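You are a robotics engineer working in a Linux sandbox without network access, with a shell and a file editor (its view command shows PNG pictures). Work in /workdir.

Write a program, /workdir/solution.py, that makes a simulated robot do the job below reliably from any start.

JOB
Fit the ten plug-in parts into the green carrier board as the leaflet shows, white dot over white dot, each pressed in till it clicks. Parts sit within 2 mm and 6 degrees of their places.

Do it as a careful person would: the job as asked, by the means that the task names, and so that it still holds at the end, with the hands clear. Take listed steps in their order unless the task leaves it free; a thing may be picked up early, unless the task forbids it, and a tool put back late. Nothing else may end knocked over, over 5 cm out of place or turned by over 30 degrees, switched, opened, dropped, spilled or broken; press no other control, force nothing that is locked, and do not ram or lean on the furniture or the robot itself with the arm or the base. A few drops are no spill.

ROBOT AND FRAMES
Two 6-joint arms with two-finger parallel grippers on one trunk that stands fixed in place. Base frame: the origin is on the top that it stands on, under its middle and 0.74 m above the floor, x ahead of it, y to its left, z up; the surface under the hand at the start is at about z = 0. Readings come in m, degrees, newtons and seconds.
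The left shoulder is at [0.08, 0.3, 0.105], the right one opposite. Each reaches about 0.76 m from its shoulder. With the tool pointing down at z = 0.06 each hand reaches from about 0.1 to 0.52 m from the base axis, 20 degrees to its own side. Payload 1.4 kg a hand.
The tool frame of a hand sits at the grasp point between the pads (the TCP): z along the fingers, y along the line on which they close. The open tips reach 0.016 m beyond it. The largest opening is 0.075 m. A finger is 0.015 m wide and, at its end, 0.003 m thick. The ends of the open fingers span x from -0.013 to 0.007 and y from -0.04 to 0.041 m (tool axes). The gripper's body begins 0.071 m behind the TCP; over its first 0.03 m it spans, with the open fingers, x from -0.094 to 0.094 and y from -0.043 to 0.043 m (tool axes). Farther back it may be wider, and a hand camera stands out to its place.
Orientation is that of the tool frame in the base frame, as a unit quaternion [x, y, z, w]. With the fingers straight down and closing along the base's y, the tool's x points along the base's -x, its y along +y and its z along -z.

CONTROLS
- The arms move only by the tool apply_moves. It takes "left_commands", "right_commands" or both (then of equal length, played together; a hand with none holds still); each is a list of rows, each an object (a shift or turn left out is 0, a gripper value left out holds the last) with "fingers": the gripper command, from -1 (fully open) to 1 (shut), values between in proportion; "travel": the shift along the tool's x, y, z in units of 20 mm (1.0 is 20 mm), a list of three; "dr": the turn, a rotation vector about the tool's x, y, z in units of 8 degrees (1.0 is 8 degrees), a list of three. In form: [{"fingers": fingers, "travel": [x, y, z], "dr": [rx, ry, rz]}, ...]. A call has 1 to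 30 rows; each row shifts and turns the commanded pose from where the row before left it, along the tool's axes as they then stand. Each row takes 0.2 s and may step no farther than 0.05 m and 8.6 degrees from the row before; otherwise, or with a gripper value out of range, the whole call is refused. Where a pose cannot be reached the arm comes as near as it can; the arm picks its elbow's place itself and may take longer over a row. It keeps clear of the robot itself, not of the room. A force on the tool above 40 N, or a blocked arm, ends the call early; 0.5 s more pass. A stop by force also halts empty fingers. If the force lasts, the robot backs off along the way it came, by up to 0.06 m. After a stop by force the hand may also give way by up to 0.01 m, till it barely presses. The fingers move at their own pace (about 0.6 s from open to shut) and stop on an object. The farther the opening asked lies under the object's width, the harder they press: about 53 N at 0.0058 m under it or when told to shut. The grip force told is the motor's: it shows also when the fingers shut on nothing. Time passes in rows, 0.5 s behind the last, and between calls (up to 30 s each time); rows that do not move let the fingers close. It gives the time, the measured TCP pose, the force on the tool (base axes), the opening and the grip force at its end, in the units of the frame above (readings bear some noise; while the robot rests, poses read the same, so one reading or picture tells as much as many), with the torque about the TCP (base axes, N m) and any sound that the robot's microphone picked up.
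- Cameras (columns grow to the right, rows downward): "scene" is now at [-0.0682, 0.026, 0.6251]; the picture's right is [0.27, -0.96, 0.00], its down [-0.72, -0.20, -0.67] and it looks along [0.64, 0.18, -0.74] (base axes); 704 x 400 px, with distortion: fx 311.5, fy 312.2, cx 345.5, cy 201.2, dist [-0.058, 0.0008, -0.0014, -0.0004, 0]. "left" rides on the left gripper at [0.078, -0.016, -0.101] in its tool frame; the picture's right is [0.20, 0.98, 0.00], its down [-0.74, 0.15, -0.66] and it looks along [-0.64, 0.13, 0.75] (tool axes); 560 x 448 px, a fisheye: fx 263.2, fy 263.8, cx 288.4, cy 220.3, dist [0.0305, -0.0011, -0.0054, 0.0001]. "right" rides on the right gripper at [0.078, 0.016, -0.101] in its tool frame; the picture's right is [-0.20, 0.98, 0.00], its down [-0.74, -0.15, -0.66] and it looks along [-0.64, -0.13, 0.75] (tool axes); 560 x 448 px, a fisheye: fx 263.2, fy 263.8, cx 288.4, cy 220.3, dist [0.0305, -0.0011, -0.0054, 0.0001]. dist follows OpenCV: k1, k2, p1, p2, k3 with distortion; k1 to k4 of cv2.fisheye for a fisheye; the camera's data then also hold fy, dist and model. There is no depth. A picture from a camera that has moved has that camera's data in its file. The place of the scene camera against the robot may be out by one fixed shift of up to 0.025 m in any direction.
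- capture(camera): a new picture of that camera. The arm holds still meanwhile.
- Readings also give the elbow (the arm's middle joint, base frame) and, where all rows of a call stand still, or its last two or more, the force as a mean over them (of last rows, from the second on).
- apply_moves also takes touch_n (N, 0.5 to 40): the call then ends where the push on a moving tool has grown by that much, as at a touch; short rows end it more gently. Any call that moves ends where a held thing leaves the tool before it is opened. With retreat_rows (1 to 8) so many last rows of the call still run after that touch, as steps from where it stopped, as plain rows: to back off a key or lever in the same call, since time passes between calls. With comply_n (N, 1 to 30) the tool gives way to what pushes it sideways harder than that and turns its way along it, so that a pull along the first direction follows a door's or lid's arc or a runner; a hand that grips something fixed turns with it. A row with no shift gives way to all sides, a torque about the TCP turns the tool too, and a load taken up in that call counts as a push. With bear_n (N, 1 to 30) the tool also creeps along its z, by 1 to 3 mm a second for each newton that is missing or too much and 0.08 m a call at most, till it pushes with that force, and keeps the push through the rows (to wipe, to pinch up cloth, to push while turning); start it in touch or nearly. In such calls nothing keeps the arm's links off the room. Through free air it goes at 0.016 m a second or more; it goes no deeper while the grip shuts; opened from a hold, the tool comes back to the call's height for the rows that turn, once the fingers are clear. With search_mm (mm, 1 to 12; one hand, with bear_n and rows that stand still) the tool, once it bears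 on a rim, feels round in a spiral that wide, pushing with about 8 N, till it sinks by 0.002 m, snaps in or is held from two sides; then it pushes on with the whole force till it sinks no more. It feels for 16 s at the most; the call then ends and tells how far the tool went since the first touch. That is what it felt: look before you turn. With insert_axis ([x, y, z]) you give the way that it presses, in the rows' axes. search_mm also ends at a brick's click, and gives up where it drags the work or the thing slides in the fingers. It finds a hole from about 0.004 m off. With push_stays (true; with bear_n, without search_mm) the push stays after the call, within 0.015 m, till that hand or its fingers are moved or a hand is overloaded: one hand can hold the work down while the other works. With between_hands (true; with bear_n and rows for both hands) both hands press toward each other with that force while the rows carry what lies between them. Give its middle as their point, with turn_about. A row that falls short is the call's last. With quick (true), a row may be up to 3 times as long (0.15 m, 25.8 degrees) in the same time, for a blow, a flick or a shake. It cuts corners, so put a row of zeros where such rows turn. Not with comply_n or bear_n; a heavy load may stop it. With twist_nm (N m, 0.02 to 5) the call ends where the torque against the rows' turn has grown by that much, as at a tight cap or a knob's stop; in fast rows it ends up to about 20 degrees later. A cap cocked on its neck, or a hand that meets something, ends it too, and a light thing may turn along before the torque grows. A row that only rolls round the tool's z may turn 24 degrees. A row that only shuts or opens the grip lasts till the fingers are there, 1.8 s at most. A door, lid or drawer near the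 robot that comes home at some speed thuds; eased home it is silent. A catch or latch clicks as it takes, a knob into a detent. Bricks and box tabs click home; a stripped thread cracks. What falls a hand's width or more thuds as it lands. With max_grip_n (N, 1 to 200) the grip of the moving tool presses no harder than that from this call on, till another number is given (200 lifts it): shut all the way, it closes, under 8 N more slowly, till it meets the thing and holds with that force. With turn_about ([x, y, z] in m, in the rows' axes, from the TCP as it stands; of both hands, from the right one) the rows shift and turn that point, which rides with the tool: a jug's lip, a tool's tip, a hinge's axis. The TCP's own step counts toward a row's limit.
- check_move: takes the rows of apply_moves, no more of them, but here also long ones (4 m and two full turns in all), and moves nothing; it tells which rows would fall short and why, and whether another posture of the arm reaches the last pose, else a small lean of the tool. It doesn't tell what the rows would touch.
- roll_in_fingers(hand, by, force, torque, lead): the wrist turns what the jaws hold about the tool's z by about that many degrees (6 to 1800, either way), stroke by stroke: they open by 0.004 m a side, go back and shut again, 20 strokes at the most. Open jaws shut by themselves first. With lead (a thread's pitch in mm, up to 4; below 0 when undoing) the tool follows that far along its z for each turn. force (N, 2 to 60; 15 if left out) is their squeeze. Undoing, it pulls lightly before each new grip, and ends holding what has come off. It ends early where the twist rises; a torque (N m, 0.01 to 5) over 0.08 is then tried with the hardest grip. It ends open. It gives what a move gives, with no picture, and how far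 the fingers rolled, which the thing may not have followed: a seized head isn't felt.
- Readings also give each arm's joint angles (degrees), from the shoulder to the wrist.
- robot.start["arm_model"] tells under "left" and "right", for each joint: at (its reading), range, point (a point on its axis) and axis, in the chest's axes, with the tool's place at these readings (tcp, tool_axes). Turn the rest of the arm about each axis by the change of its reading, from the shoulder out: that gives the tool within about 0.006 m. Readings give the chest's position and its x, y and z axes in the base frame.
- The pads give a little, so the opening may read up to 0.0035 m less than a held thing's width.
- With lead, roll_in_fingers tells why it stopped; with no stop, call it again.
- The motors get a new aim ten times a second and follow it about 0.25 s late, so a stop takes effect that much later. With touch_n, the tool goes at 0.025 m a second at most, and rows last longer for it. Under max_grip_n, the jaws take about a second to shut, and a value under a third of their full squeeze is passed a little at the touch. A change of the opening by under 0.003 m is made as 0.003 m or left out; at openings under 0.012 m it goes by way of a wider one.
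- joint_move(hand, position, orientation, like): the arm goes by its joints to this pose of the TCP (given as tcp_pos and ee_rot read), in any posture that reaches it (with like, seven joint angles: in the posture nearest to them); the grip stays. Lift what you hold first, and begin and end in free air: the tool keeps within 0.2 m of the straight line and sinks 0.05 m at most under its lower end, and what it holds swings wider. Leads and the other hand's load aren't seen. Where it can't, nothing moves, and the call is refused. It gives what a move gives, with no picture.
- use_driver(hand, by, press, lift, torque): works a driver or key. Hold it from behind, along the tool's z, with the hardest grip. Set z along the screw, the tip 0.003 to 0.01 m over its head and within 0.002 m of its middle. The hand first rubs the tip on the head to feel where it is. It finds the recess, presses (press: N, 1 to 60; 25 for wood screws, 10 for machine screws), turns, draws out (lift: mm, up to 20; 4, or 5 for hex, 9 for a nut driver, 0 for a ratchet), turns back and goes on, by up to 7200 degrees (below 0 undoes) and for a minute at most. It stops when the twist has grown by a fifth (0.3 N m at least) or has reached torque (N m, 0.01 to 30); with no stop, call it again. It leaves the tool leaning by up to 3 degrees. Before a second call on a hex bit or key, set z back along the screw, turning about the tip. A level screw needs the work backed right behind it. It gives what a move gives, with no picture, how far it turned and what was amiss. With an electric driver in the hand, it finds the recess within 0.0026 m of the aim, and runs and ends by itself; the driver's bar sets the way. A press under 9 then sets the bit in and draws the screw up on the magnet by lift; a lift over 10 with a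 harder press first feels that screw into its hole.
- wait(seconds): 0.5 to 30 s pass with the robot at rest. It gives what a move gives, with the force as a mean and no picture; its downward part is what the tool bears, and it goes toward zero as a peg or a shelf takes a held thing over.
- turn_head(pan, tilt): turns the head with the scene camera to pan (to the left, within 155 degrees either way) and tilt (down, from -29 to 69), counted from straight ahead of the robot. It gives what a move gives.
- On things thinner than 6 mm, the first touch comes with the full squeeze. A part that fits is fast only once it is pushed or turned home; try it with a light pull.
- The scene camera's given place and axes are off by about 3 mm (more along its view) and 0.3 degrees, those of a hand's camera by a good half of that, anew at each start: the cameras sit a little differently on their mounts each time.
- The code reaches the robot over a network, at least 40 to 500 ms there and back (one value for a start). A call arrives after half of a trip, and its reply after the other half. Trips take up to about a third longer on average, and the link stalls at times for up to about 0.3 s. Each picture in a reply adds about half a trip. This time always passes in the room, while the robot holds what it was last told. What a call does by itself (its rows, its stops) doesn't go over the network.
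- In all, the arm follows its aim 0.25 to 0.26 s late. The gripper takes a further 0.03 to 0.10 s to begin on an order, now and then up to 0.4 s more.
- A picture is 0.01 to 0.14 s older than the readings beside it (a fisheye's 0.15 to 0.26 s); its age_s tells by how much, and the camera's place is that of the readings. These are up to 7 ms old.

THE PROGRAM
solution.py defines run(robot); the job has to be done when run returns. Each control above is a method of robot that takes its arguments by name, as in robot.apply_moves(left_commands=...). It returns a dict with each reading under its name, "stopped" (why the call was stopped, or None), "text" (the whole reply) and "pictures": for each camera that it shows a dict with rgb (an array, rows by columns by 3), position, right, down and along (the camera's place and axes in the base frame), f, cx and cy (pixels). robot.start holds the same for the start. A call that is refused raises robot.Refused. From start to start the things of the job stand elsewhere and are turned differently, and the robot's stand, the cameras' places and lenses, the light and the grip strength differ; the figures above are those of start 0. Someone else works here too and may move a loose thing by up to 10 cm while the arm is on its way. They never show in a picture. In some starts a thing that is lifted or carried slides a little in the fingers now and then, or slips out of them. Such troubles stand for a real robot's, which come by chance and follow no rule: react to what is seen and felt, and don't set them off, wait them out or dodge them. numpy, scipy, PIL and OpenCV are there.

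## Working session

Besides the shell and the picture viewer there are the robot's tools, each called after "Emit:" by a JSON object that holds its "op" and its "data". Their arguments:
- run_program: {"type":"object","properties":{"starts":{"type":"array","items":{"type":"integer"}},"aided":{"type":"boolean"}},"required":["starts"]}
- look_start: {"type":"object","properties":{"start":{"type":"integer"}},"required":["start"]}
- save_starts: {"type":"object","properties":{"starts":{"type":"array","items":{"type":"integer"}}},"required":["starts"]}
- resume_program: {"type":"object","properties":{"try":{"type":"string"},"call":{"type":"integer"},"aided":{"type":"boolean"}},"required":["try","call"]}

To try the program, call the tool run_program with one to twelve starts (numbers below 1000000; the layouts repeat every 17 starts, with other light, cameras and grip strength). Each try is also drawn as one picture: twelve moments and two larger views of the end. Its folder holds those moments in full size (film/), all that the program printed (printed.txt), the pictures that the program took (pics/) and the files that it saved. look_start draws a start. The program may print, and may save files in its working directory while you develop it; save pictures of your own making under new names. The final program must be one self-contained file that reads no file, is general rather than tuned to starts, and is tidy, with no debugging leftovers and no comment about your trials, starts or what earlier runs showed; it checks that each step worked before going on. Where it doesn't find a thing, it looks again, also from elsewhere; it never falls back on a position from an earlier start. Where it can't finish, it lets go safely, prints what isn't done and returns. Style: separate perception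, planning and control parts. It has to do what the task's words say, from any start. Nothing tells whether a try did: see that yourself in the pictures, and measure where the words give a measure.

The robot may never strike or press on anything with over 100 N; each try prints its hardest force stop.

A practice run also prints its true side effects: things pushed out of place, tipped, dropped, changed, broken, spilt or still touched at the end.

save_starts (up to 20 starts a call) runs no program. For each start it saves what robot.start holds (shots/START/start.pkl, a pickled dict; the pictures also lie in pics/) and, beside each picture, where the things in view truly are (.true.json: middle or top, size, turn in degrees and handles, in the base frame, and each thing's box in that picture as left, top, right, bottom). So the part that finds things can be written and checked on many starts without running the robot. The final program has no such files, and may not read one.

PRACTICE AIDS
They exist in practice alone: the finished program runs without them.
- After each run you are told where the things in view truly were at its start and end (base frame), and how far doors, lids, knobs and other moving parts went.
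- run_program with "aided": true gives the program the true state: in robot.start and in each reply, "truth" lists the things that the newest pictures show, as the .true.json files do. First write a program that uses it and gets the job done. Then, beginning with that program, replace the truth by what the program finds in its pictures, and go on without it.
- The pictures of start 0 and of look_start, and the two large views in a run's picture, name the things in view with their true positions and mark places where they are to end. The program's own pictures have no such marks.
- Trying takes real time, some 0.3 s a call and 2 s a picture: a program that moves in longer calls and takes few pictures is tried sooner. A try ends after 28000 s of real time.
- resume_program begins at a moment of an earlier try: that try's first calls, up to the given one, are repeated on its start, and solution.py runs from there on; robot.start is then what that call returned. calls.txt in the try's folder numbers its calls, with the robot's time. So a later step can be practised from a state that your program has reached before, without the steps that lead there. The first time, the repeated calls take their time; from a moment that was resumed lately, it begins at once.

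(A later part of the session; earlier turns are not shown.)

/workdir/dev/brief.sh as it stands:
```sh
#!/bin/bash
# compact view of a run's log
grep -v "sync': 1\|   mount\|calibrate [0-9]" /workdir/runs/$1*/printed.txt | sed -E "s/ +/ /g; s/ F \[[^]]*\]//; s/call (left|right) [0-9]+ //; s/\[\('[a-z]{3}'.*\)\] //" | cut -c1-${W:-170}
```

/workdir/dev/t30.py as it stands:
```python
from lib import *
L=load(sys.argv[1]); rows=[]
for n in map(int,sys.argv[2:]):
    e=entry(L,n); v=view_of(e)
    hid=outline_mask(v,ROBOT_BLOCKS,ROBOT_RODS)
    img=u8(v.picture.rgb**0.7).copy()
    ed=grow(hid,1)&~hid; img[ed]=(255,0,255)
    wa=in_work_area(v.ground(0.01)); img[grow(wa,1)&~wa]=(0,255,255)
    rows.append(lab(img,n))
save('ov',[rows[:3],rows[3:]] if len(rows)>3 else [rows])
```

```bash
cd /workdir/dev; W=200 ./brief.sh 025_start0 | grep -n "relay\|SETB\|no plan\|bad hold" | tail -40 | cut -c1-180; echo; W=200 ./brief.sh 025_start2 | grep -n "=====\|SETB\|no plan\|bad hold\|scene" | cut -c1-180 | head -70; cat ov.py; cat ../src/d_z_finding.py
```

```text
208:[370 691s] seen exactly relay 0.69 [154.2 283.9 9. ] y177.4 whole | vs truth [-1. 1. 0.] yaw 0 tilt 90/90
209:[370 691s] no plan
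210:[370 691s] SETBACK there is no way to take the part
211:[372 694s] seen exactly relay 0.70 [154.2 283.8 9. ] y177.5 whole | vs truth [-1. 1. 0.] yaw 0 tilt 90/90
212:[372 694s] ===== 7 relay [154.7 296.3 9. ]
213:[372 694s] no plan
214:[374 698s] seen exactly relay 0.70 [154.1 283.8 9. ] y177.6 whole | vs truth [-1. 1. 0.] yaw 1 tilt 90/90
215:[374 698s] no plan
216:[374 698s] SETBACK there is no way to take the part
217:[376 701s] seen exactly relay 0.70 [154.1 283.8 9. ] y177.7 whole | vs truth [-1. 1. 0.] yaw 1 tilt 90/90
218:[376 701s] ===== 7 relay [154.6 296.3 9. ]
219:[376 701s] no plan
220:[378 704s] seen exactly relay 0.70 [154. 283.8 9. ] y177.6 whole | vs truth [-1. 1. 0.] yaw 1 tilt 90/90
221:[378 704s] no plan
222:[378 704s] SETBACK there is no way to take the part
223:[380 707s] seen exactly relay 0.71 [154.1 283.8 9. ] y177.5 whole | vs truth [-1. 1. 0.] yaw 0 tilt 90/90
224:[380 707s] ===== 7 relay [154.7 296.3 9. ]
225:[380 707s] no plan
226:[382 711s] seen exactly relay 0.71 [154.1 283.6 9. ] y177.4 whole | vs truth [-1. 1. 0.] yaw 0 tilt 90/90
227:[382 711s] no plan
228:[382 711s] SETBACK there is no way to take the part
229:[384 714s] seen exactly relay 0.70 [154. 283.7 9. ] y177.4 whole | vs truth [-1. 1. 0.] yaw 0 tilt 90/90
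230:[384 714s] ===== 7 relay [154.6 296.2 9. ]
231:[384 714s] no plan
232:[386 717s] seen exactly relay 0.71 [154. 283.7 9. ] y177.4 whole | vs truth [-1. 1. 0.] yaw 0 tilt 90/90
233:[386 717s] no plan
234:[386 717s] SETBACK there is no way to take the part
235:[388 721s] seen exactly relay 0.70 [154. 283.7 9. ] y177.6 whole | vs truth [-1. 1. 0.] yaw 1 tilt 90/90
236:[388 721s] ===== 7 relay [154.6 296.2 9.1]
237:[388 721s] no plan
238:[390 724s] seen exactly relay 0.71 [154.4 283.9 9. ] y177.4 whole | vs truth [-1. 1. 0.] yaw 0 tilt 90/90
239:[390 724s] no plan
240:[390 724s] SETBACK there is no way to take the part
241:[392 727s] seen exactly relay 0.70 [154.1 283.8 9. ] y177.4 whole | vs truth [-1. 1. 0.] yaw 0 tilt 90/90
242:[392 727s] ===== 7 relay [154.7 296.3 9.1]
243:[392 727s] no plan
244:[394 731s] seen exactly relay 0.70 [154.2 283.7 9. ] y177.5 whole | vs truth [-1. 1. 0.] yaw 1 tilt 90/90
245:[394 731s] no plan
246:[394 731s] SETBACK there is no way to take the part
281:Not fitted: relay

3:[21 70s] scene [('sens', [101.0, 571.0]), ('rela', [451.0, 209.0]), ('proc?', [131.0, 447.0]), ('buzz', [409.0, 105.0]), ('driv', [158.0, 229.0]), ('driv', [67.0, 115.0]), ('radi
4:[21 70s] scene [('fuse?', [482.0, 491.0]), ('regu', [461.0, 438.0]), ('rela', [451.0, 209.0]), ('buzz', [409.0, 105.0]), ('proc?', [334.0, 662.0]), ('driv', [292.0, 455.0]), ('pr
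5:[21 70s] ===== 0 driver [291.7 454.6 10.4]
26:[70 138s] ===== 1 driver [157.7 228.6 10.4]
38:[97 177s] ===== 2 driver [ 67.5 114.9 10.4]
50:[124 212s] ===== 3 regulator [461.2 437.6 10. ]
69:[168 279s] scene [('fuse', [482.0, 496.0]), ('rela', [451.0, 209.0]), ('buzz', [409.0, 105.0]), ('radi', [170.0, 4.0]), ('sens', [149.0, 442.0]), ('sens', [101.0, 571.0])]
72:[173 291s] scene [('fuse', [482.0, 496.0]), ('rela', [456.0, 209.0]), ('sens', [101.0, 571.0]), ('buzz', [415.0, 106.0]), ('radi', [170.0, 4.0]), ('sens', [149.0, 442.0])]
73:[175 293s] scene [('buzz', [415.0, 106.0]), ('rela', [456.0, 209.0]), ('radi', [170.0, 4.0]), ('fuse', [482.0, 496.0]), ('sens', [101.0, 571.0]), ('sens', [149.0, 442.0])]
78:[228 457s] ===== 5 sensor [148.5 441.9 9. ]
81:[233 473s] SETBACK the part isn't where it was seen
82:[233 473s] ===== 5 sensor [104.5 572.8 9. ]
94:[265 517s] scene [('fuse', [482.0, 496.0]), ('rela', [456.0, 209.0]), ('buzz', [415.0, 106.0]), ('rela', [179.0, 6.0]), ('proc', [133.0, 449.0])]
95:[270 530s] scene [('proc?', [370.0, 604.0]), ('fuse', [482.0, 496.0]), ('rela', [456.0, 209.0]), ('buzz', [415.0, 106.0]), ('rela', [179.0, 6.0]), ('proc', [133.0, 449.0])]
96:[272 533s] scene [('buzz', [415.0, 106.0]), ('rela', [456.0, 209.0]), ('rela', [179.0, 6.0]), ('proc?', [370.0, 604.0]), ('fuse', [482.0, 496.0]), ('proc', [133.0, 449.0])]
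99:[316 666s] ===== 9 buzzer [415.4 105.6 8.6]
112:[345 702s] ===== 7 relay [455.9 208.9 9. ]
119:[364 737s] ===== 7 relay [454.6 208.2 12.5]
132:[398 782s] ===== 8 fuse [481.6 496.2 5. ]
139:[418 818s] ===== 8 fuse [320. 120. 10.1]
from lib import *
L=load(sys.argv[1]); rows=[[],[]]
half=int(os.environ.get('H',55))
for n in map(int,sys.argv[2:]):
    e=entry(L,n); v=view_of(e)
    items=[]
    if e.get('pose') is not None: items.append((part_model(e['kind']),e['pose'])); c=carry(e['pose'],part_model(e['kind']).middle)
    else: c=carry(e['tool'],(0,0,0.025))
    items+=v.props+[(board_model(),e.get('board',e['wboard']))]
    a,b=overlay(v,items,c,half,max(1,round(200/half)))
    rows[0].append(lab(a,n)); rows[1].append(b)
save('ov',rows)
# =============================================================================
# PERCEPTION: finding the board, the leaflet and the parts
# =============================================================================

Sighting = namedtuple("Sighting", "kind pose score")
LEAFLET_WIDTH, LEAFLET_LEAN = 0.42, rad(27)


def find_board(view):
    """The board in a scene view, wherever and however it lies."""
    tint, ground = view.picture.rgb / view.light, view.ground(BOARD_HEIGHT)
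    green = (tint[..., 1] > 1.6 * tint[..., 0]) & (tint[..., 1] > 1.2 * tint[..., 2]) & in_work_area(ground) & view.usable
    count, labels, stats, _ = cv2.connectedComponentsWithStats(grow(green, 2).astype(np.uint8))
    best = NO_FIT
    for label in 1 + np.argsort(-stats[1:, cv2.CC_STAT_AREA])[:3]:
        middle, size, angle = cv2.minAreaRect(ground[green & (labels == label)][:, :2].astype(np.float32))
        if not 0.1 < max(size) < 0.3:
            continue
        turns = sorted(rad(angle + np.arange(0, 360, 90)), key=np.sin)
        for turn, (x, y) in itertools.product(turns, sorted(itertools.product((0, -0.015, 0.015), repeat=2), key=norm)):
            guess = spin(Z, turn, (middle[0] + x, middle[1] + y, BOARD_HEIGHT))
            fit = view.fit(board_model(), guess, belief(guess, guess, [30, 30, 15], [0.5, 0.5, 8]), (4, 3, 2, 1, 0.6))
            best = max(best, fit, key=agreement_of)
            if best.agreement > 0.75:
                return best
    return best if best.agreement > 0.6 else NO_FIT


def find_leaflet(views):
    """The leaflet's frame, at the middle of its lower edge, where paper meets table; None if it isn't seen."""
    cell, best, best_score = 0.004, None, 0.4
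    ahead, across = np.meshgrid(np.arange(0.25, 0.66, cell), np.arange(-0.8, 0.8, cell), indexing="ij")
    papers = []
    for view in views:
        tint = (blur(view.picture.rgb, 0.7) + 0.02) / (view.light + 0.02)
        papers.append(np.clip(np.log(tint[..., 2] / tint[..., 0]) / 0.14, 0, 1) * (tint[..., 1] > 0.6))
    for yaw in rad(np.arange(-30, 31, 1.5)):
        points = carry(spin(Z, yaw), np.stack([ahead, across, 0 * ahead], -1))
        seen = [view.sees(points).astype(np.float32) for view in views]
        paper = sum(s * cv2.remap(p, view.pixels(points).astype(np.float32), None, cv2.INTER_LINEAR)
                    for view, p, s in zip(views, papers, seen))

        def strip(width, rows, cols=0):
            mean = [cv2.blur(image, (round(width / cell), 3)) for image in (paper, sum(seen))]
            return np.roll((mean[0] + 0.05) / (mean[1] + 0.1), (-rows, -round(cols / cell)), (0, 1))

        beyond = LEAFLET_WIDTH / 2 + 0.02
        score = strip(LEAFLET_WIDTH, 2) - strip(LEAFLET_WIDTH, -2) - 0.15 * (strip(0.03, 2, beyond) + strip(0.03, 2, -beyond))
        score[~in_work_area(points)] = 0
        at = np.unravel_index(score[3:-3].argmax(), score[3:-3].shape)
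        if score[3:-3][at] > best_score:
            best, best_score = spin(Z, yaw, points[3:-3][at]) @ spin(Y, LEAFLET_LEAN), score[3:-3][at]
    return best


def outline_mask(view, blocks=(), rods=()):
    """The pixels that some blocks and rods cover."""
    mask, back = np.zeros(view.usable.shape, np.uint8), inv(view.camera)
    cube = np.array([p for p in itertools.product((-1, -0.5, 0, 0.5, 1), repeat=3) if 1 in np.abs(p)])
    for pose, half in blocks:
        points = carry(back, np.maximum(carry(pose, cube * half), (-np.inf, -np.inf, 0)))
        points = points[points[:, Z] > 0.25 * norm(points, axis=1)]
        if len(points) > 2:
            cv2.fillConvexPoly(mask, cv2.convexHull(view.picture.project(points).round().astype(np.int32)), 1)
    for a, b, radius in rods:
        for point in carry(back, span(a, b, 0.015)):
            if point[Z] > max(0.4 * norm(point), 0.12):
                size = view.picture.focal[0] * radius / (norm(point) if view.picture.fisheye else point[Z])
                cv2.circle(mask, tuple(int(v) for v in view.picture.project(point)), int(size), 1, -1)
    return mask > 0


class Blob:
    """A patch that isn't table, to be explained by one of the parts."""

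    SLIDE = 8

    def __init__(self, view, mask, open_ground):
        self.view, self.mask = view, mask
        self.middle = view.ground(0.01)[mask].mean(0)
        self.pixel_size = norm(self.middle - place_of(view.camera)) / view.picture.focal[0]
        self.whole = open_ground[grow(mask, 2)].mean() > 0.97
        self._open = np.pad(open_ground.astype(np.float32), self.SLIDE)
        seen = (np.sqrt(view.contrast) - 1) * (grow(mask, 3) & open_ground)[..., None]
        self._seen = np.pad(seen.astype(np.float32), ((self.SLIDE,) * 2,) * 2 + ((0, 0),))
        self._energy = (seen ** 2).sum()

    def explain(self, kind, pose, slide=True):
        """The share of the patch's contrast that a part explains, slid to where it does so best."""
        model, view = part_model(kind), self.view
        window = view.picture.window(carry(inv(view.camera) @ pose, model.outline), 3)
        left, top, right, bottom = window
        if min(right - left, bottom - top) < 4:
            return Sighting(kind, pose, -1.0)
        drawing = Drawing(view.picture, [(model, inv(view.camera) @ pose)], window, 1 + (self.pixel_size > 1.2 * MM or not slide))
        drawn = np.sqrt(drawing.paint(drawing.expected, 1.2)) - 1
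        area = np.s_[top:bottom + 2 * self.SLIDE, left:right + 2 * self.SLIDE]
        gain = (2 * cv2.matchTemplate(self._seen[area], drawn, cv2.TM_CCORR)
                - cv2.matchTemplate(self._open[area], (drawn ** 2).sum(-1), cv2.TM_CCORR))
        row, col = np.unravel_index(gain.argmax(), gain.shape) if slide else (self.SLIDE, self.SLIDE)
        middle = carry(pose, model.middle)
        moved = view.point_at(view.pixels(middle) + (col - self.SLIDE, row - self.SLIDE), middle[Z])
        return Sighting(kind, shift(*(moved - middle)) @ pose, gain[row, col] / self._energy)

    def sightings(self, kind, face, yaws):
        return sorted((self.explain(kind, spin(Z, yaw, (*self.middle[:2], 0)) @ face) for yaw in yaws), key=lambda s: -s.score)

    def recall(self, kind, pose):
        """A part that rests as it was seen to, where the patch is."""
        model = part_model(kind)
        offset = (self.middle - carry(pose, model.middle))[:2]
        return self.explain(kind, shift(*offset, -carry(pose, model.outline)[:, Z].min()) @ pose)

    def recognise(self, kinds, tumbled=False):
        """The likeliest parts and poses, best first."""
        ways = [(kind, face) for kind in kinds for face in resting_faces(kind)[:6 if tumbled else 1 + (kind in PLUGS)]]
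        ways.sort(key=lambda way: -self.sightings(*way, rad(np.arange(0, 360, 51.5)))[0].score)
        found = [s for way in ways[:3] for s in self.sightings(*way, rad(np.arange(0, 360, 15)))]
        return sorted(found, key=lambda s: -s.score)

    def pinpoint(self, sightings, others, expected=()):
        """The best of some sightings once each has been fitted closely. The expected ones are always among them."""
        rivals, results = list(expected), []
        for sighting in sightings:
            if sighting.score > sightings[0].score - 0.2 and all(differ(sighting, rival) for rival in rivals):
                rivals.append(sighting)
        for kind, pose, _ in rivals[:5]:
            prior = belief(pose, np.eye(4), [10, 10, 1.5], [0.1, 0.1, 10])
            fit = self.view.fit(part_model(kind), pose, prior, (3, 2, 1.2, 0.7), others)
            if fit.pose is not None:
                score = (fit.agreement + self.explain(kind, fit.pose, slide=False).score) / 2
                score -= 10 * max(abs(fit.pose[Z, 3] - pose[Z, 3]) - 0.004, 0)
                results.append(Sighting(kind, along_sight(fit.pose, place_of(self.view.camera), shift(*place_of(pose))), score))
        self.results = sorted(results, key=lambda s: -s.score)  # DEBUG
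        return max(results, key=lambda s: s.score, default=sightings[0]._replace(score=0.0))


def differ(a, b):
    """Whether two sightings would look unlike each other."""
    alike = a.pose @ spin(Z, np.linspace(0, 2 * np.pi, SYMMETRY[a.kind], endpoint=False))
    return a.kind != b.kind or norm(twist_between(alike, b.pose)[:, 3:], axis=1).min() > rad(35)


def find_blobs(view, hidden):
    """The patches of a part's size on the table, outside the hidden pixels."""
    ground, camera = view.ground(0.01), place_of(view.camera)
    open_ground = view.usable & ~hidden & in_work_area(ground) & (norm(ground - camera, axis=-1) < 2.2 * camera[Z])
    count, labels, stats, centres = cv2.connectedComponentsWithStats((open_ground & ~view.bare).astype(np.uint8))
    blobs = []
    for label in range(1, count):
        pixel_size = norm(view.point_at(centres[label], 0.01) - place_of(view.camera)) / view.picture.focal[0]
        area, extent = stats[label, cv2.CC_STAT_AREA] * pixel_size ** 2, stats[label, 2:4].max() * pixel_size
        if area > 90 * MM ** 2 and extent < 0.11:
            border = grow(labels == label, 2) & (labels != label)
            if view.bare[border].mean() > 0.4 and in_work_area(ground[border]).all():
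                blobs.append(Blob(view, labels == label, open_ground))
    return blobs
```

```bash
cd /workdir/dev; W=250 ./brief.sh 025_start2 | sed -n 60,100p; python t30.py 025_start8 395 403; cp ../tmp/ov.png ../tmp/ov1.png; python ov.py 025_start8 395 403 443
```

```text
[146 245s] {'bear_n': 20} [359.9 219.3 42.4] w 20.90 
[147 247s] {'bear_n': 30} [357.3 219.5 37.6] w 20.90 
[148 248s] miss [ 2.7 -1.3 0. ] drift [-0.3 -2. 0. ]
[151 250s] socket b 0.82 [0.6 0.5 1.1] same (0.83, 0, 0) OFF [-0.6, -1.9, 16.1, -1.3, 0.0, 0.1]
[154 254s] LANDED aimed [0.16 1. ] by readings [ 0.5 0.8 4.8 -1.4 -0.1 -0.1] 2 [-0.4, 0.1, -2] [0.2, -0.1, -1]
[155 255s] {'bear_n': 12} [361.4 222.6 41.2] w 20.90 
[156 255s] socket b 0.78 [1.1 1.1 0.6] same (0.83, 0, 0) OFF [0.2, 0.0, 4.3, -1.5, 0.3, 0.1]
[157 258s] {'bear_n': 20} [360.9 222.2 36. ] w 20.90 heard: snap
[159 258s] socket b 0.77 [1.1 0.6 1. ] same (0.73, 0, 0) OFF [0.3, -0.4, -0.1, -1.4, -0.4, 0.1]
[168 279s] scene [('fuse', [482.0, 496.0]), ('rela', [451.0, 209.0]), ('buzz', [409.0, 105.0]), ('radi', [170.0, 4.0]), ('sens', [149.0, 442.0]), ('sens', [101.0, 571.0])]
[170 284s] seen buzzer 0.97 [415.4 105.6 0. ] y120.0 whole | vs truth [ 0. 1. -0.] yaw -5 tilt 0/0
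[170 284s] seen relay 0.95 [459.1 220.9 9. ] y-15.0 whole | vs truth [-0. 1. 0.] yaw -3 tilt 90/90
[173 291s] scene [('fuse', [482.0, 496.0]), ('rela', [456.0, 209.0]), ('sens', [101.0, 571.0]), ('buzz', [415.0, 106.0]), ('radi', [170.0, 4.0]), ('sens', [149.0, 442.0])]
[175 293s] scene [('buzz', [415.0, 106.0]), ('rela', [456.0, 209.0]), ('radi', [170.0, 4.0]), ('fuse', [482.0, 496.0]), ('sens', [101.0, 571.0]), ('sens', [149.0, 442.0])]
[199 364s] calibrated right [ 1.43 0.85 -1.38 3.79 3.46 -1.15] [ 76.6 17.4 -101.4]
[206 392s] seen sensor 0.76 [104.5 572.8 0. ] y45.0 whole | vs truth [2. 3. 0.] yaw -8 tilt 0/0
[209 400s] seen relay 0.35 [179.2 6.1 0. ] y15.0 whole | vs truth [-277. -202. 4.] yaw 27 tilt 0/90
[228 457s] seen processor 0.44 [32.2 34. 0. ] y90.0 | vs truth [-102. -413. 0.] yaw 123 tilt 0/0
[228 457s] ===== 5 sensor [148.5 441.9 9. ]
[228 457s] plan left 7 w 13.70 pitch 0 cant 0 final
[233 473s] seen exactly processor 0.82 [133.1 448.9 0. ] y-33.1 whole | vs truth [-1. 2. -0.] yaw -0 tilt 0/0
[233 473s] SETBACK the part isn't where it was seen
[233 473s] ===== 5 sensor [104.5 572.8 9. ]
[233 473s] plan left 6 w 13.70 pitch 0 cant 0 final
[236 478s] seen exactly sensor 0.91 [102.6 573.9 0. ] y52.8 whole | vs truth [-0. 4. -0.] yaw -0 tilt 0/0
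[236 478s] plan left 6 w 13.70 pitch 0 cant 0 final
[242 484s] grasped w 12.80 N 53.20 off [ 0.8 0.6 1.5 0.1 0.2 -0.1]
[244 485s] in hand p 0.94 [-0.4 0.3 -0.3] | vs truth [0. 2. 1.] yaw -0 tilt 0/0
[248 494s] socket b 0.84 [ 0.1 -0.3 0.1] same (0.94, 0, 0) OFF [0.3, 1.7, 18.1, -0.2, -0.3, 0.2]
[253 499s] LANDED aimed [0. 0.] by readings [-0.6 -1.5 2.2 -2.4 0.4 0.6] 4 [-0.2, -1.2, -2] [0.3, -0.1, -1]
[254 501s] {'bear_n': 12} [313. 280.9 50.1] w 12.80 
[255 501s] socket b 0.84 [-1. 0.1 -0.7] same (0.92, 0, 0) OFF [0.8, -1.4, 2.3, -2.1, 0.5, 0.2]
[256 503s] {'bear_n': 20} [314.2 279.7 44.4] w 12.80 heard: snap
[258 504s] socket b 0.84 [-0.9 -0.5 -0.1] same (0.76, 0, 1) OFF [1.8, 0.1, -3.1, -1.7, 0.5, 0.0]
[265 517s] scene [('fuse', [482.0, 496.0]), ('rela', [456.0, 209.0]), ('buzz', [415.0, 106.0]), ('rela', [179.0, 6.0]), ('proc', [133.0, 449.0])]
[270 530s] scene [('proc?', [370.0, 604.0]), ('fuse', [482.0, 496.0]), ('rela', [456.0, 209.0]), ('buzz', [415.0, 106.0]), ('rela', [179.0, 6.0]), ('proc', [133.0, 449.0])]
[272 533s] scene [('buzz', [415.0, 106.0]), ('rela', [456.0, 209.0]), ('rela', [179.0, 6.0]), ('proc?', [370.0, 604.0]), ('fuse', [482.0, 496.0]), ('proc', [133.0, 449.0])]
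[285 570s] seen buzzer 0.82 [156.9 437.5 8.9] y-30.0 whole | vs truth [-262. 325. -0.] yaw -5 tilt 90/0
[306 636s] seen processor 0.43 [32.3 29.9 0. ] y75.0 | vs truth [-102. -417. 0.] yaw 108 tilt 0/0
[316 666s] ===== 9 buzzer [415.4 105.6 8.6]
[316 666s] plan left 30 w 17.50 pitch 0 cant 0 final
```

View /workdir/tmp/ov1.png

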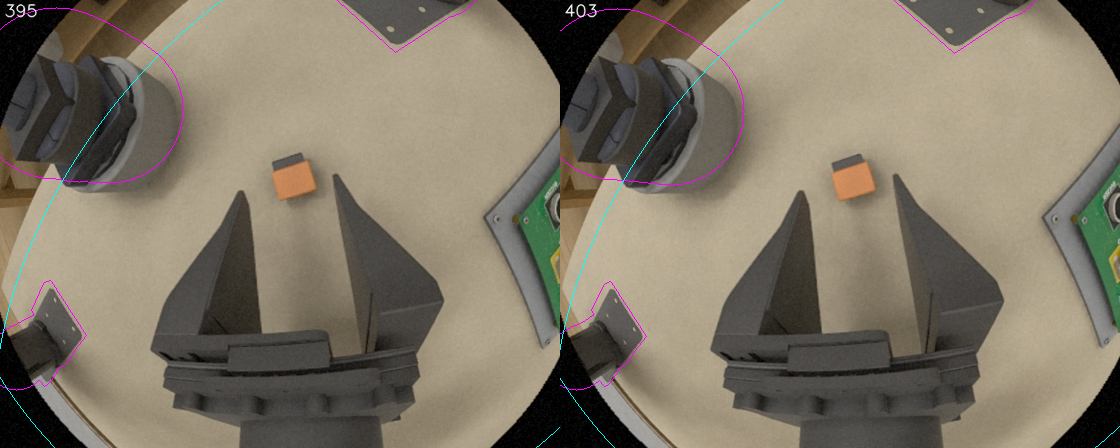

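View /workdir/tmp/ov.png

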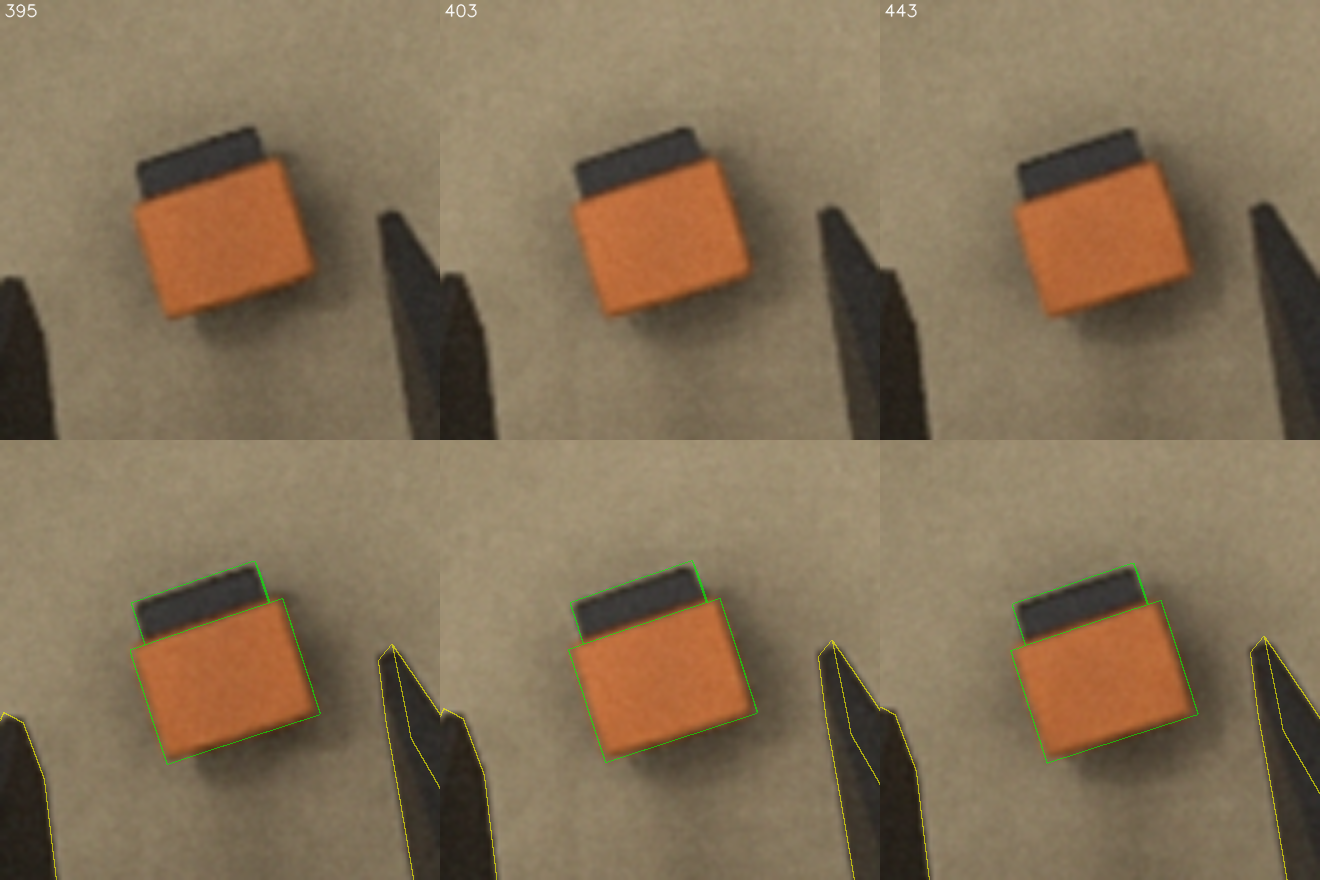

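```bash
cd /workdir/dev; cat ../src/d_views.py; sed -n 95,260p ../src/c_render.py
```

```text
Fit = namedtuple("Fit", "pose agreement information")
NO_FIT = Fit(None, 0.0, None)


def belief(pose, axes, shifts_mm, turns_deg):
    """The information matrix for a pose's twist, from its spreads along and about some axes."""
    turn = np.kron(np.eye(2), axes[:3, :3].T @ pose[:3, :3])
    return turn.T @ np.diag(np.r_[np.multiply(shifts_mm, MM), rad(turns_deg)] ** -2.0) @ turn


class View:
    """A picture with the place of its camera, the pixels that may be used and what is known to stand in it."""

    def __init__(self, picture, camera, usable, props=()):
        self.picture, self.camera, self.usable, self.props = picture, camera, usable, list(props)
        self._grounds = {}
        self.light = self._table_colour()

    def _meet(self, rays, height):
        rays = rays @ self.camera[:3, :3].T
        return place_of(self.camera) + rays * (height - self.camera[Z, 3]) / np.minimum(rays[..., Z:], -1e-3)

    def point_at(self, pixel, height):
        return self._meet(self.picture.rays(pixel), height)

    def ground(self, height=0.0, step=1):
        """For each pixel, the point of a level plane that it shows."""
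        if (height, step) not in self._grounds:
            self._grounds[height, step] = self._meet(self.picture.ray_table(1)[::step, ::step], height)
        return self._grounds[height, step]

    def _table_colour(self):
        """The commonest light, warm colour in the work area."""
        chosen = self.usable[::3, ::3] & in_work_area(self.ground(step=3))
        colours = self.picture.rgb[::3, ::3][chosen if chosen.sum() > 200 else self.usable[::3, ::3]]
        warmth = np.log((colours[:, :2] + 0.02) / (colours[:, 1:] + 0.02))
        warm = (np.abs(warmth - (0.12, 0.22)) < (0.17, 0.16)).all(1) & (colours[:, 1] > 0.2)
        return np.median(colours[warm] if warm.sum() > 50 else colours, 0)

    @cached_property
    def contrast(self):
        """For each pixel, its colour as a multiple of the table's colour round about."""
        smooth, table = blur(self.picture.rgb, 0.7) + 0.02, self.light + 0.02
        for tint, darkest, sigma in ((0.16, 0.35, 6), (0.1, 0.7, 3)):
            weight = (table_like(smooth / table, tint, darkest) & self.usable).astype(np.float32)
            weight = cv2.erode(weight, np.ones((3, 3)))[::4, ::4, None].repeat(3, -1)
            known = blur(smooth[::4, ::4] * weight, sigma) + 1e-3 * (self.light + 0.02)
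            table = cv2.resize(known / (blur(weight, sigma) + 1e-3), self.picture.size)
        return smooth / table

    @cached_property
    def bare(self):
        """Which pixels show the bare table."""
        return table_like(self.contrast, 0.13, 0.55) & self.usable

    def pixels(self, points):
        return self.picture.project(carry(inv(self.camera), points))

    def sees(self, points):
        """Which of the points fall on usable pixels."""
        local = carry(inv(self.camera), points)
        pixels = np.round(self.picture.project(local)).astype(int)
        inside = (local[..., 2] > 0.01) & ((pixels >= 0) & (pixels < self.picture.size)).all(-1)
        pixels[~inside] = 0
        return inside & self.usable[pixels[..., 1], pixels[..., 0]]

    def shows_bare(self, point, hidden):
        """Whether the table is plainly empty where a thing should be."""
        if not self.sees(point[None])[0] or norm(point - place_of(self.camera)) > 2.2 * self.camera[Z, 3]:
            return False
        col, row = self.pixels(point).round().astype(int)
        return (self.bare & ~hidden)[max(row - 2, 0):row + 3, max(col - 2, 0):col + 3].all()

    def draw(self, model, pose, others=(), fine=2, margin=12):
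        """A drawing of the model, with all else that is known, in a window round it; None if it is out of sight."""
        back = inv(self.camera)
        window = self.picture.window(carry(back @ pose, model.outline), margin)
        if min(window[2] - window[0], window[3] - window[1]) < margin + 4:
            return None
        items = [(m, back @ p) for m, p in [(model, pose), *others, *self.props]]
        return Drawing(self.picture, items, window, fine)

    def misfit(self, model, pose, others, window):
        """How much of a window a drawing leaves unexplained, whatever the faces' colours."""
        back = inv(self.camera)
        drawing = Drawing(self.picture, [(m, back @ p) for m, p in [(model, pose), *others, *self.props]], window)
        usable = self.usable[drawing.pixels]
        drawn = drawing.paint(drawing.seen_colours(usable, drawing.expected * self.light, 3), LENS_BLUR)
        error = np.sqrt(self.picture.rgb[drawing.pixels] / self.light) - np.sqrt(drawn / self.light)
        return np.log1p((error ** 2).sum(-1) / 0.12 ** 2)[usable].sum()

    def fit(self, model, pose, prior, sigmas, others=(), riders=()):
        """Pulls a model onto the picture, coarse to fine. The prior holds it to where it began; riders move with it."""
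        anchor, back = pose, inv(self.camera)
        for sigma in sigmas:
            company = [*others, *((rider, pose @ place) for rider, place in riders)]
            drawing = self.draw(model, pose, company, fine=1 if sigma > 2.2 else 2 if sigma > 0.8 else 3)
            if drawing is None:
                return NO_FIT
            usable, colours = self.usable[drawing.pixels], drawing.expected * self.light
            if sigma < 2:
                colours = drawing.seen_colours(usable, colours, 3)
            match = Match(drawing, 0, back @ pose, colours, usable, sigma)
            if match.count < 20:
                return NO_FIT
            for _ in range(12):
                information, pull = match.normal_equations(back @ pose)
                step = np.linalg.solve(information + prior, pull - prior @ twist_between(anchor, pose))
                pose = nudge(pose, step)
                if norm(step[:3]) < 0.02 * MM:
                    break
        return Fit(pose, match.agreement(back @ pose), information)


def table_like(contrast, tint, darkest):
    logs = np.log(contrast)
    return ((np.hypot(logs[..., 0] - logs[..., 1], logs[..., 2] - logs[..., 1]) < tint)
            & (contrast[..., 1] > darkest) & (contrast[..., 1] < 1.6))


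def in_work_area(points):
    return (points[..., 0] > -0.02) & (points[..., 0] < 0.62) & (np.abs(points[..., 1]) < 0.7)


def hand_view(data, arm, joints, opening):
    picture, tool, opening = Picture(data), arm.true_pose(joints), round(max(opening, 0) / MM, 1)
    bulk = Drawing(picture, [(gripper_bulk(round(opening)), inv(arm.mount))], (0, 0, *picture.size), 1)
    return View(picture, tool @ arm.mount, picture.valid & ~grow(bulk.cover(0) > 0, 3), [(finger_model(opening), tool)])


def fit_fingers(view, others):
    """Where the camera sits on the gripper, going by the fingers in its picture."""
    (model, tool), = view.props
    fit = View(view.picture, view.camera, view.usable).fit(
        model, tool, belief(tool, tool, [2] * 3, [0.03] * 3), (3, 2, 1.2, 0.8), others)
    return NO_FIT if fit.pose is None else fit._replace(pose=inv(fit.pose) @ view.camera)


def fit_board(view, guess, doubt, others=(), riders=()):
    """The board in a hand's view, if it lies within doubt (m) of the guess."""
    model, loose = board_model(), belief(guess, guess, [30] * 3, [6] * 3)
    if doubt > 0.008:
        steps = np.arange(-int(doubt / 0.014), int(doubt / 0.014) + 1) * 0.014
        best = NO_FIT
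        for x, y in sorted(itertools.product(steps, steps), key=norm):
            best = max(best, view.fit(model, shift(x, y, 0) @ guess, loose, (9, 6, 4, 2.5), others, riders), key=agreement_of)
            if best.agreement > 0.72:
                break
        guess = best.pose
    fit = NO_FIT if guess is None else view.fit(model, guess, loose, (4, 2.5, 1.9, 1.5, 1, 1), others, riders)
    return fit if fit.agreement > 0.62 else NO_FIT


def facing_camera(view, point):
    """A frame with its z along the line of sight to a point."""
    along = unit(point - place_of(view.camera))
    right = unit(np.cross(view.camera[:3, Y], along))
    return frame(np.array([right, np.cross(along, right), along]).T)


def fit_held(view, model, tool, held, others=()):
    """A held part's pose in the tool's frame. One picture can't tell its distance well, so that is kept, like its turn."""
    pose = tool @ held
    sight = facing_camera(view, place_of(pose))
    prior = belief(pose, sight, (2, 2, 0.05), [np.inf] * 3) + belief(pose, tool, [np.inf, 0.5, np.inf], [0.05] * 3)
    window = view.picture.window(carry(inv(view.camera) @ pose, model.outline), 16)
    way = unit(np.cross(sight[:3, Z], tool[:3, Y]))
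    fits = [view.fit(model, shift(*way * slid * MM) @ pose, prior, (1.9, 1.2, 0.7), others) for slid in (0, -2.5, 2.5, -5, 5)]
    fits = [fit for fit in fits if fit.agreement > 0.3]
    best = min(fits, default=NO_FIT, key=lambda fit: view.misfit(model, fit.pose, others, window)
               * (1 + 10 * gap_between(pose, fit.pose)[0]))
    fit_held.all = [(round(float(twist_between(pose, f.pose)[:3] @ pose[:3, :3].T @ way * 1000), 1), round(f.agreement, 2), round(view.misfit(model, f.pose, others, window))) for f in fits]  # DEBUG
    return NO_FIT if best.pose is None else best._replace(pose=inv(tool) @ best.pose)


class Imprint:
    """How a held part looks between the fingers. It tells whether the part has slid since."""

    REACH = 8

    def __init__(self, view, model, pose):
        drawing = view.draw(model, pose, margin=self.REACH + 1)
        self.pixels, self.mask = drawing.pixels, ~grow(drawing.cover(0) < 0.5, 2) & view.usable[drawing.pixels]
        self.pattern = self._pattern(view)[self.REACH:-self.REACH, self.REACH:-self.REACH]

    def _pattern(self, view):
        return band_pass(view.picture.rgb[self.pixels], self.mask, 0.8, flatten=1) * self.mask[..., None]

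    def matches(self, view):
        _, likeness, _, at = cv2.minMaxLoc(cv2.matchTemplate(self._pattern(view), self.pattern, cv2.TM_CCOEFF_NORMED))
        self.last = round(likeness, 2), at[0] - self.REACH, at[1] - self.REACH  # DEBUG
        return likeness > 0.5 and norm(np.subtract(at, self.REACH)) < 1.5


def agreement_of(fit):
    return fit.agreement


class Calibration:
    """Finds the board's place and the arms' errors together, from the hands' views of the board."""

    BOARD_SPREAD = np.r_[0.02, 0.02, rad(0.5)]
    # An arm's errors: the twist of its foot, the joints' zeros, the twist of its tool.
    ARM_USUAL = np.r_[0, 0, 0, rad([0, -0.7, 0]), np.zeros(9), rad([-0.1, -0.45, 0])]
    ARM_SPREAD = np.r_[[15 * MM] * 3, rad([0.25, 0.3, 0.1]), rad([2.5] * 6), [1.0 * MM] * 3, rad([0.15] * 3)]
    SIGHTING_SPREAD = np.r_[[0.7 * MM] * 3, rad([0.3, 0.4, 0.2])]
    READING_SPREAD = 3 * MM       # of the TCP's place in the posture that an arm starts in

    def __init__(self, start_joints, board):
        self.start_joints, self.first_board, self.board = start_joints, board, board
        self.sightings = {arm: [] for arm in start_joints}
        self.spread = np.r_[self.BOARD_SPREAD, np.tile(self.ARM_SPREAD, len(start_joints))]
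        self.state = np.zeros(len(self.spread))

    def add(self, arm, joints, board_in_camera):
        self.sightings[arm].append((joints, inv(board_in_camera)))
        self.solve()

    def solve(self):
        self.state = least_squares(self._errors, self.state, x_scale=self.spread, loss="soft_l1", max_nfev=10).x
        self._errors(self.state)

    def _errors(self, state):
        self.board = nudge(self.first_board, np.r_[state[:2], 0, 0, 0, state[2]])
        errors = [state / self.spread]
        for (arm, start), values in zip(self.start_joints.items(), np.split(state[3:], len(self.start_joints))):
            foot, arm.joint_errors, tool = np.split(values + self.ARM_USUAL, 3)
            arm.base_error, arm.tool_error = nudge(shift(*arm.foot), foot) @ shift(*-arm.foot), nudge(np.eye(4), tool)
            errors.append(place_of(arm.true_pose(start) - arm.read_pose(start)) / self.READING_SPREAD)
            if self.sightings[arm]:
                joints, cameras = map(np.array, zip(*self.sightings[arm]))
                twists = twist_between(arm.true_pose(joints), self.board @ cameras @ inv(arm.mount))
                errors.append((twists / self.SIGHTING_SPREAD).ravel())
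        return np.concatenate(errors)
    return cv2.remap(image, pixels[:, :1], pixels[:, 1:], cv2.INTER_LINEAR,
                     borderMode=cv2.BORDER_REPLICATE)[:, 0]


def extreme(values, rows, pick, better):
    """Per pixel, the least or greatest of some planes' values, and that plane."""
    best, plane = values[rows[0]], np.full(values.shape[1:], rows[0], np.int16)
    for row in rows[1:]:
        plane[better(values[row], best)] = row
        best = pick(best, values[row])
    return best, plane


def cut(planes, camera, rays):
    """Inverse distances at which rays enter and leave a convex body, with the planes met."""
    slack = planes[:, 3] - planes[:, :3] @ camera[:3, 3]
    slack[np.abs(slack) < 1e-7] = 1e-7
    slopes = (planes[:, :3] @ camera[:3, :3] / slack[:, None]).astype(np.float32)
    values = (slopes @ rays.reshape(-1, 3).T).reshape(len(planes), *rays.shape[:2])
    front, back = np.flatnonzero(slack < 0), np.flatnonzero(slack > 0)
    if not len(front):
        nothing = np.zeros(rays.shape[:2], np.float32)
        return nothing, nothing.astype(np.int16), nothing, values
    enter, plane = extreme(values, front, np.minimum, np.less)
    leave = np.maximum(values[back].max(0), 0) if len(back) else np.zeros_like(enter)
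    return enter, plane, leave, (values, back)


class Drawing:
    """Models ray-cast into a window of a picture: which face each ray meets, and how near."""

    def __init__(self, picture, items, window, fine=2):
        self.picture, self.window, self.fine = picture, window, fine
        left, top, right, bottom = window
        self.pixels = np.s_[top:bottom, left:right]
        rays = picture.ray_table(fine)[top * fine:bottom * fine, left * fine:right * fine]
        self.face = np.zeros(rays.shape[:2], np.int16)
        self.nearness = np.zeros(rays.shape[:2], np.float32)
        self.owner = np.concatenate([[-1]] + [np.full(len(m.tags), i) for i, (m, _) in enumerate(items)])
        self.expected = np.vstack([[1, 1, 1]] + [model.colours((picture.given @ pose)[Z, :3]) for model, pose in items],
                                  dtype=np.float32)
        first = 1
        for model, pose in items:
            self._draw(model, pose, rays, first)
            first += len(model.tags)

    def _draw(self, model, pose, rays, first):
        camera = inv(pose)
        probes = self.picture.project(carry(pose, model.probes)) - self.window[:2]
        limit = rays.shape[1], rays.shape[0]
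        low, high = probes.min(1), probes.max(1)
        margin = 1.5 + 0.02 * (high - low).max(1, keepdims=True)
        low = np.clip((low - margin) * self.fine, 0, limit).astype(int)
        high = np.clip((high + margin + 1) * self.fine, 0, limit).astype(int)
        for solid, (x0, y0), (x1, y1) in zip(model.solids, low, high):
            if x1 <= x0 or y1 <= y0:
                continue
            area = np.s_[y0:y1, x0:x1]
            enter, plane, leave, _ = cut(solid.planes, camera, rays[area])
            hit, face = enter > leave, solid.faces[plane]
            if solid.hollow is not None and hit.any():
                mouth, _, wall, (values, back) = cut(solid.hollow.planes, camera, rays[area])
                inside = (mouth >= enter) & (wall < enter)
                plane = extreme(values, back, np.maximum, np.greater)[1]
                enter = np.where(inside, wall, enter)
                face = np.where(inside, solid.hollow.faces[plane], face)
            hit &= enter > self.nearness[area]
            np.copyto(self.nearness[area], enter, where=hit)
            np.copyto(self.face[area], face + np.int16(first), where=hit)

    def shrink(self, image):
        left, top, right, bottom = self.window
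        return cv2.resize(image, (right - left, bottom - top), interpolation=cv2.INTER_AREA)

    def paint(self, colours, sigma):
        return blur(self.shrink(np.take(colours, self.face, axis=0)), sigma)

    def cover(self, item):
        """The share of each pixel that shows one of the items."""
        return self.shrink(np.take((self.owner == item).astype(np.float32), self.face))

    def shares(self):
        """A sparse matrix: the share of each pixel that each face covers."""
        height, width = (n // self.fine for n in self.face.shape)
        faces = self.face.reshape(height, self.fine, width, self.fine).transpose(0, 2, 1, 3).ravel()
        count = self.fine ** 2
        return sparse.csr_matrix((np.full(len(faces), 1 / count, np.float32), faces.astype(np.int32),
                                  np.arange(0, len(faces) + 1, count)), (height * width, len(self.owner)))

    def seen_colours(self, usable, start, trust):
        """The colour of each face as the picture shows it; small faces stay near their start colour."""
        shares, image = self.shares(), self.picture.rgb[self.pixels]
        weight = usable.astype(np.float32)
        area = (shares.T @ weight.ravel())[:, None]
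        colours = start.copy()
        for _ in range(4):
            drawn = blur((shares @ colours).reshape(image.shape), LENS_BLUR)
            error = blur((image - drawn) * weight[..., None], LENS_BLUR)
            colours += (shares.T @ error.reshape(-1, 3) + trust * (start - colours)) / (area + trust)
        return np.clip(colours, 0, 1)

    def nearest_surface(self, reach):
        """For each pixel, the distance to the nearest surface within reach, and the item it belongs to."""
        middle = np.s_[self.fine // 2::self.fine, self.fine // 2::self.fine]
        nearness, owner = self.nearness[middle], self.owner[self.face[middle]]
        kernel = cv2.getStructuringElement(cv2.MORPH_ELLIPSE, (2 * reach + 1,) * 2)
        best, whose = np.zeros_like(nearness), np.full(owner.shape, -1)
        for item in np.unique(owner[owner >= 0]):
            near = cv2.dilate(np.where(owner == item, nearness, 0).astype(np.float32), kernel)
            whose[near > best] = item
            best = np.maximum(best, near)
        return 1 / np.maximum(best, 1e-3), whose


def band_pass(image, usable, sigma, flatten=0.85):
    """An image smoothed by sigma, and freed from slow changes of light and of contrast."""
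    weight = usable.astype(np.float32)

    def smooth(values, width):
        return blur(values * weight[..., None], width).reshape(values.shape) / (blur(weight, width)[..., None] + 1e-4)

    image = np.maximum(image, 0.01) ** 0.6
    detail = smooth(image, sigma) - flatten * smooth(image, 2.5 + 2 * sigma)
    return 0.1 * detail / np.sqrt(smooth((detail ** 2).sum(-1, keepdims=True), 2 + 2 * sigma) + 0.02 ** 2)


class Match:
    """A drawing set against the picture, to pull one of its items into place."""

    def __init__(self, drawing, item, pose, colours, usable, sigma, most=5000):
        picture = self.picture = drawing.picture
        self.corner = np.array(drawing.window[:2])
        self.seen = band_pass(picture.rgb[drawing.pixels], usable, sigma)
        self.drawn = band_pass(drawing.paint(colours, LENS_BLUR), usable, sigma)
        slope = np.stack([cv2.Scharr(self.drawn, cv2.CV_32F, *d) / 32 for d in ((1, 0), (0, 1))], -1)
        reach = int(round(1.5 + sigma))
        distance, whose = drawing.nearest_surface(reach)
        strength = np.sqrt((slope ** 2).sum((2, 3))) * ((whose == item) & ~grow(~usable, reach - 1))
        rows, cols = np.nonzero(strength > max(0.06 * strength.max(), 1e-3))
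        keep = np.s_[::len(rows) // most + 1]
        rows, cols = self.at = rows[keep], cols[keep]
        self.count = len(rows)
        points = picture.ray_table(1)[drawing.pixels][rows, cols] * distance[rows, cols, None]
        self.points = carry(inv(pose), points)
        self.template = self.drawn[rows, cols]
        along = slope[rows, cols] @ (picture.pixel_jacobian(points.astype(float)) @ pose[:3, :3])
        self.jacobian = np.concatenate([along, np.cross(self.points[:, None], along)], -1)

    def residual(self, pose):
        return sample(self.seen, self.picture.project(carry(pose, self.points)) - self.corner) - self.template

    def normal_equations(self, pose):
        """The information matrix and the pull on the item's twist."""
        error = self.residual(pose)
        size = (error ** 2).sum(1)
        scale = max(np.median(size), 1e-4)
        weight = 1 / (scale + size / 3) / PIXELS_PER_SAMPLE
        weighted = (self.jacobian * weight[:, None, None]).reshape(-1, 6)
        return weighted.T @ self.jacobian.reshape(-1, 6), -weighted.T @ error.ravel()

    def agreement(self, pose):
        """The correlation of drawn and seen, 1 at best."""
        drawn = self.template - self.template.mean(0)
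        seen = self.residual(pose) + self.template
        seen -= seen.mean(0)
        return float((drawn * seen).sum() / (norm(drawn) * norm(seen) + 1e-9))
```

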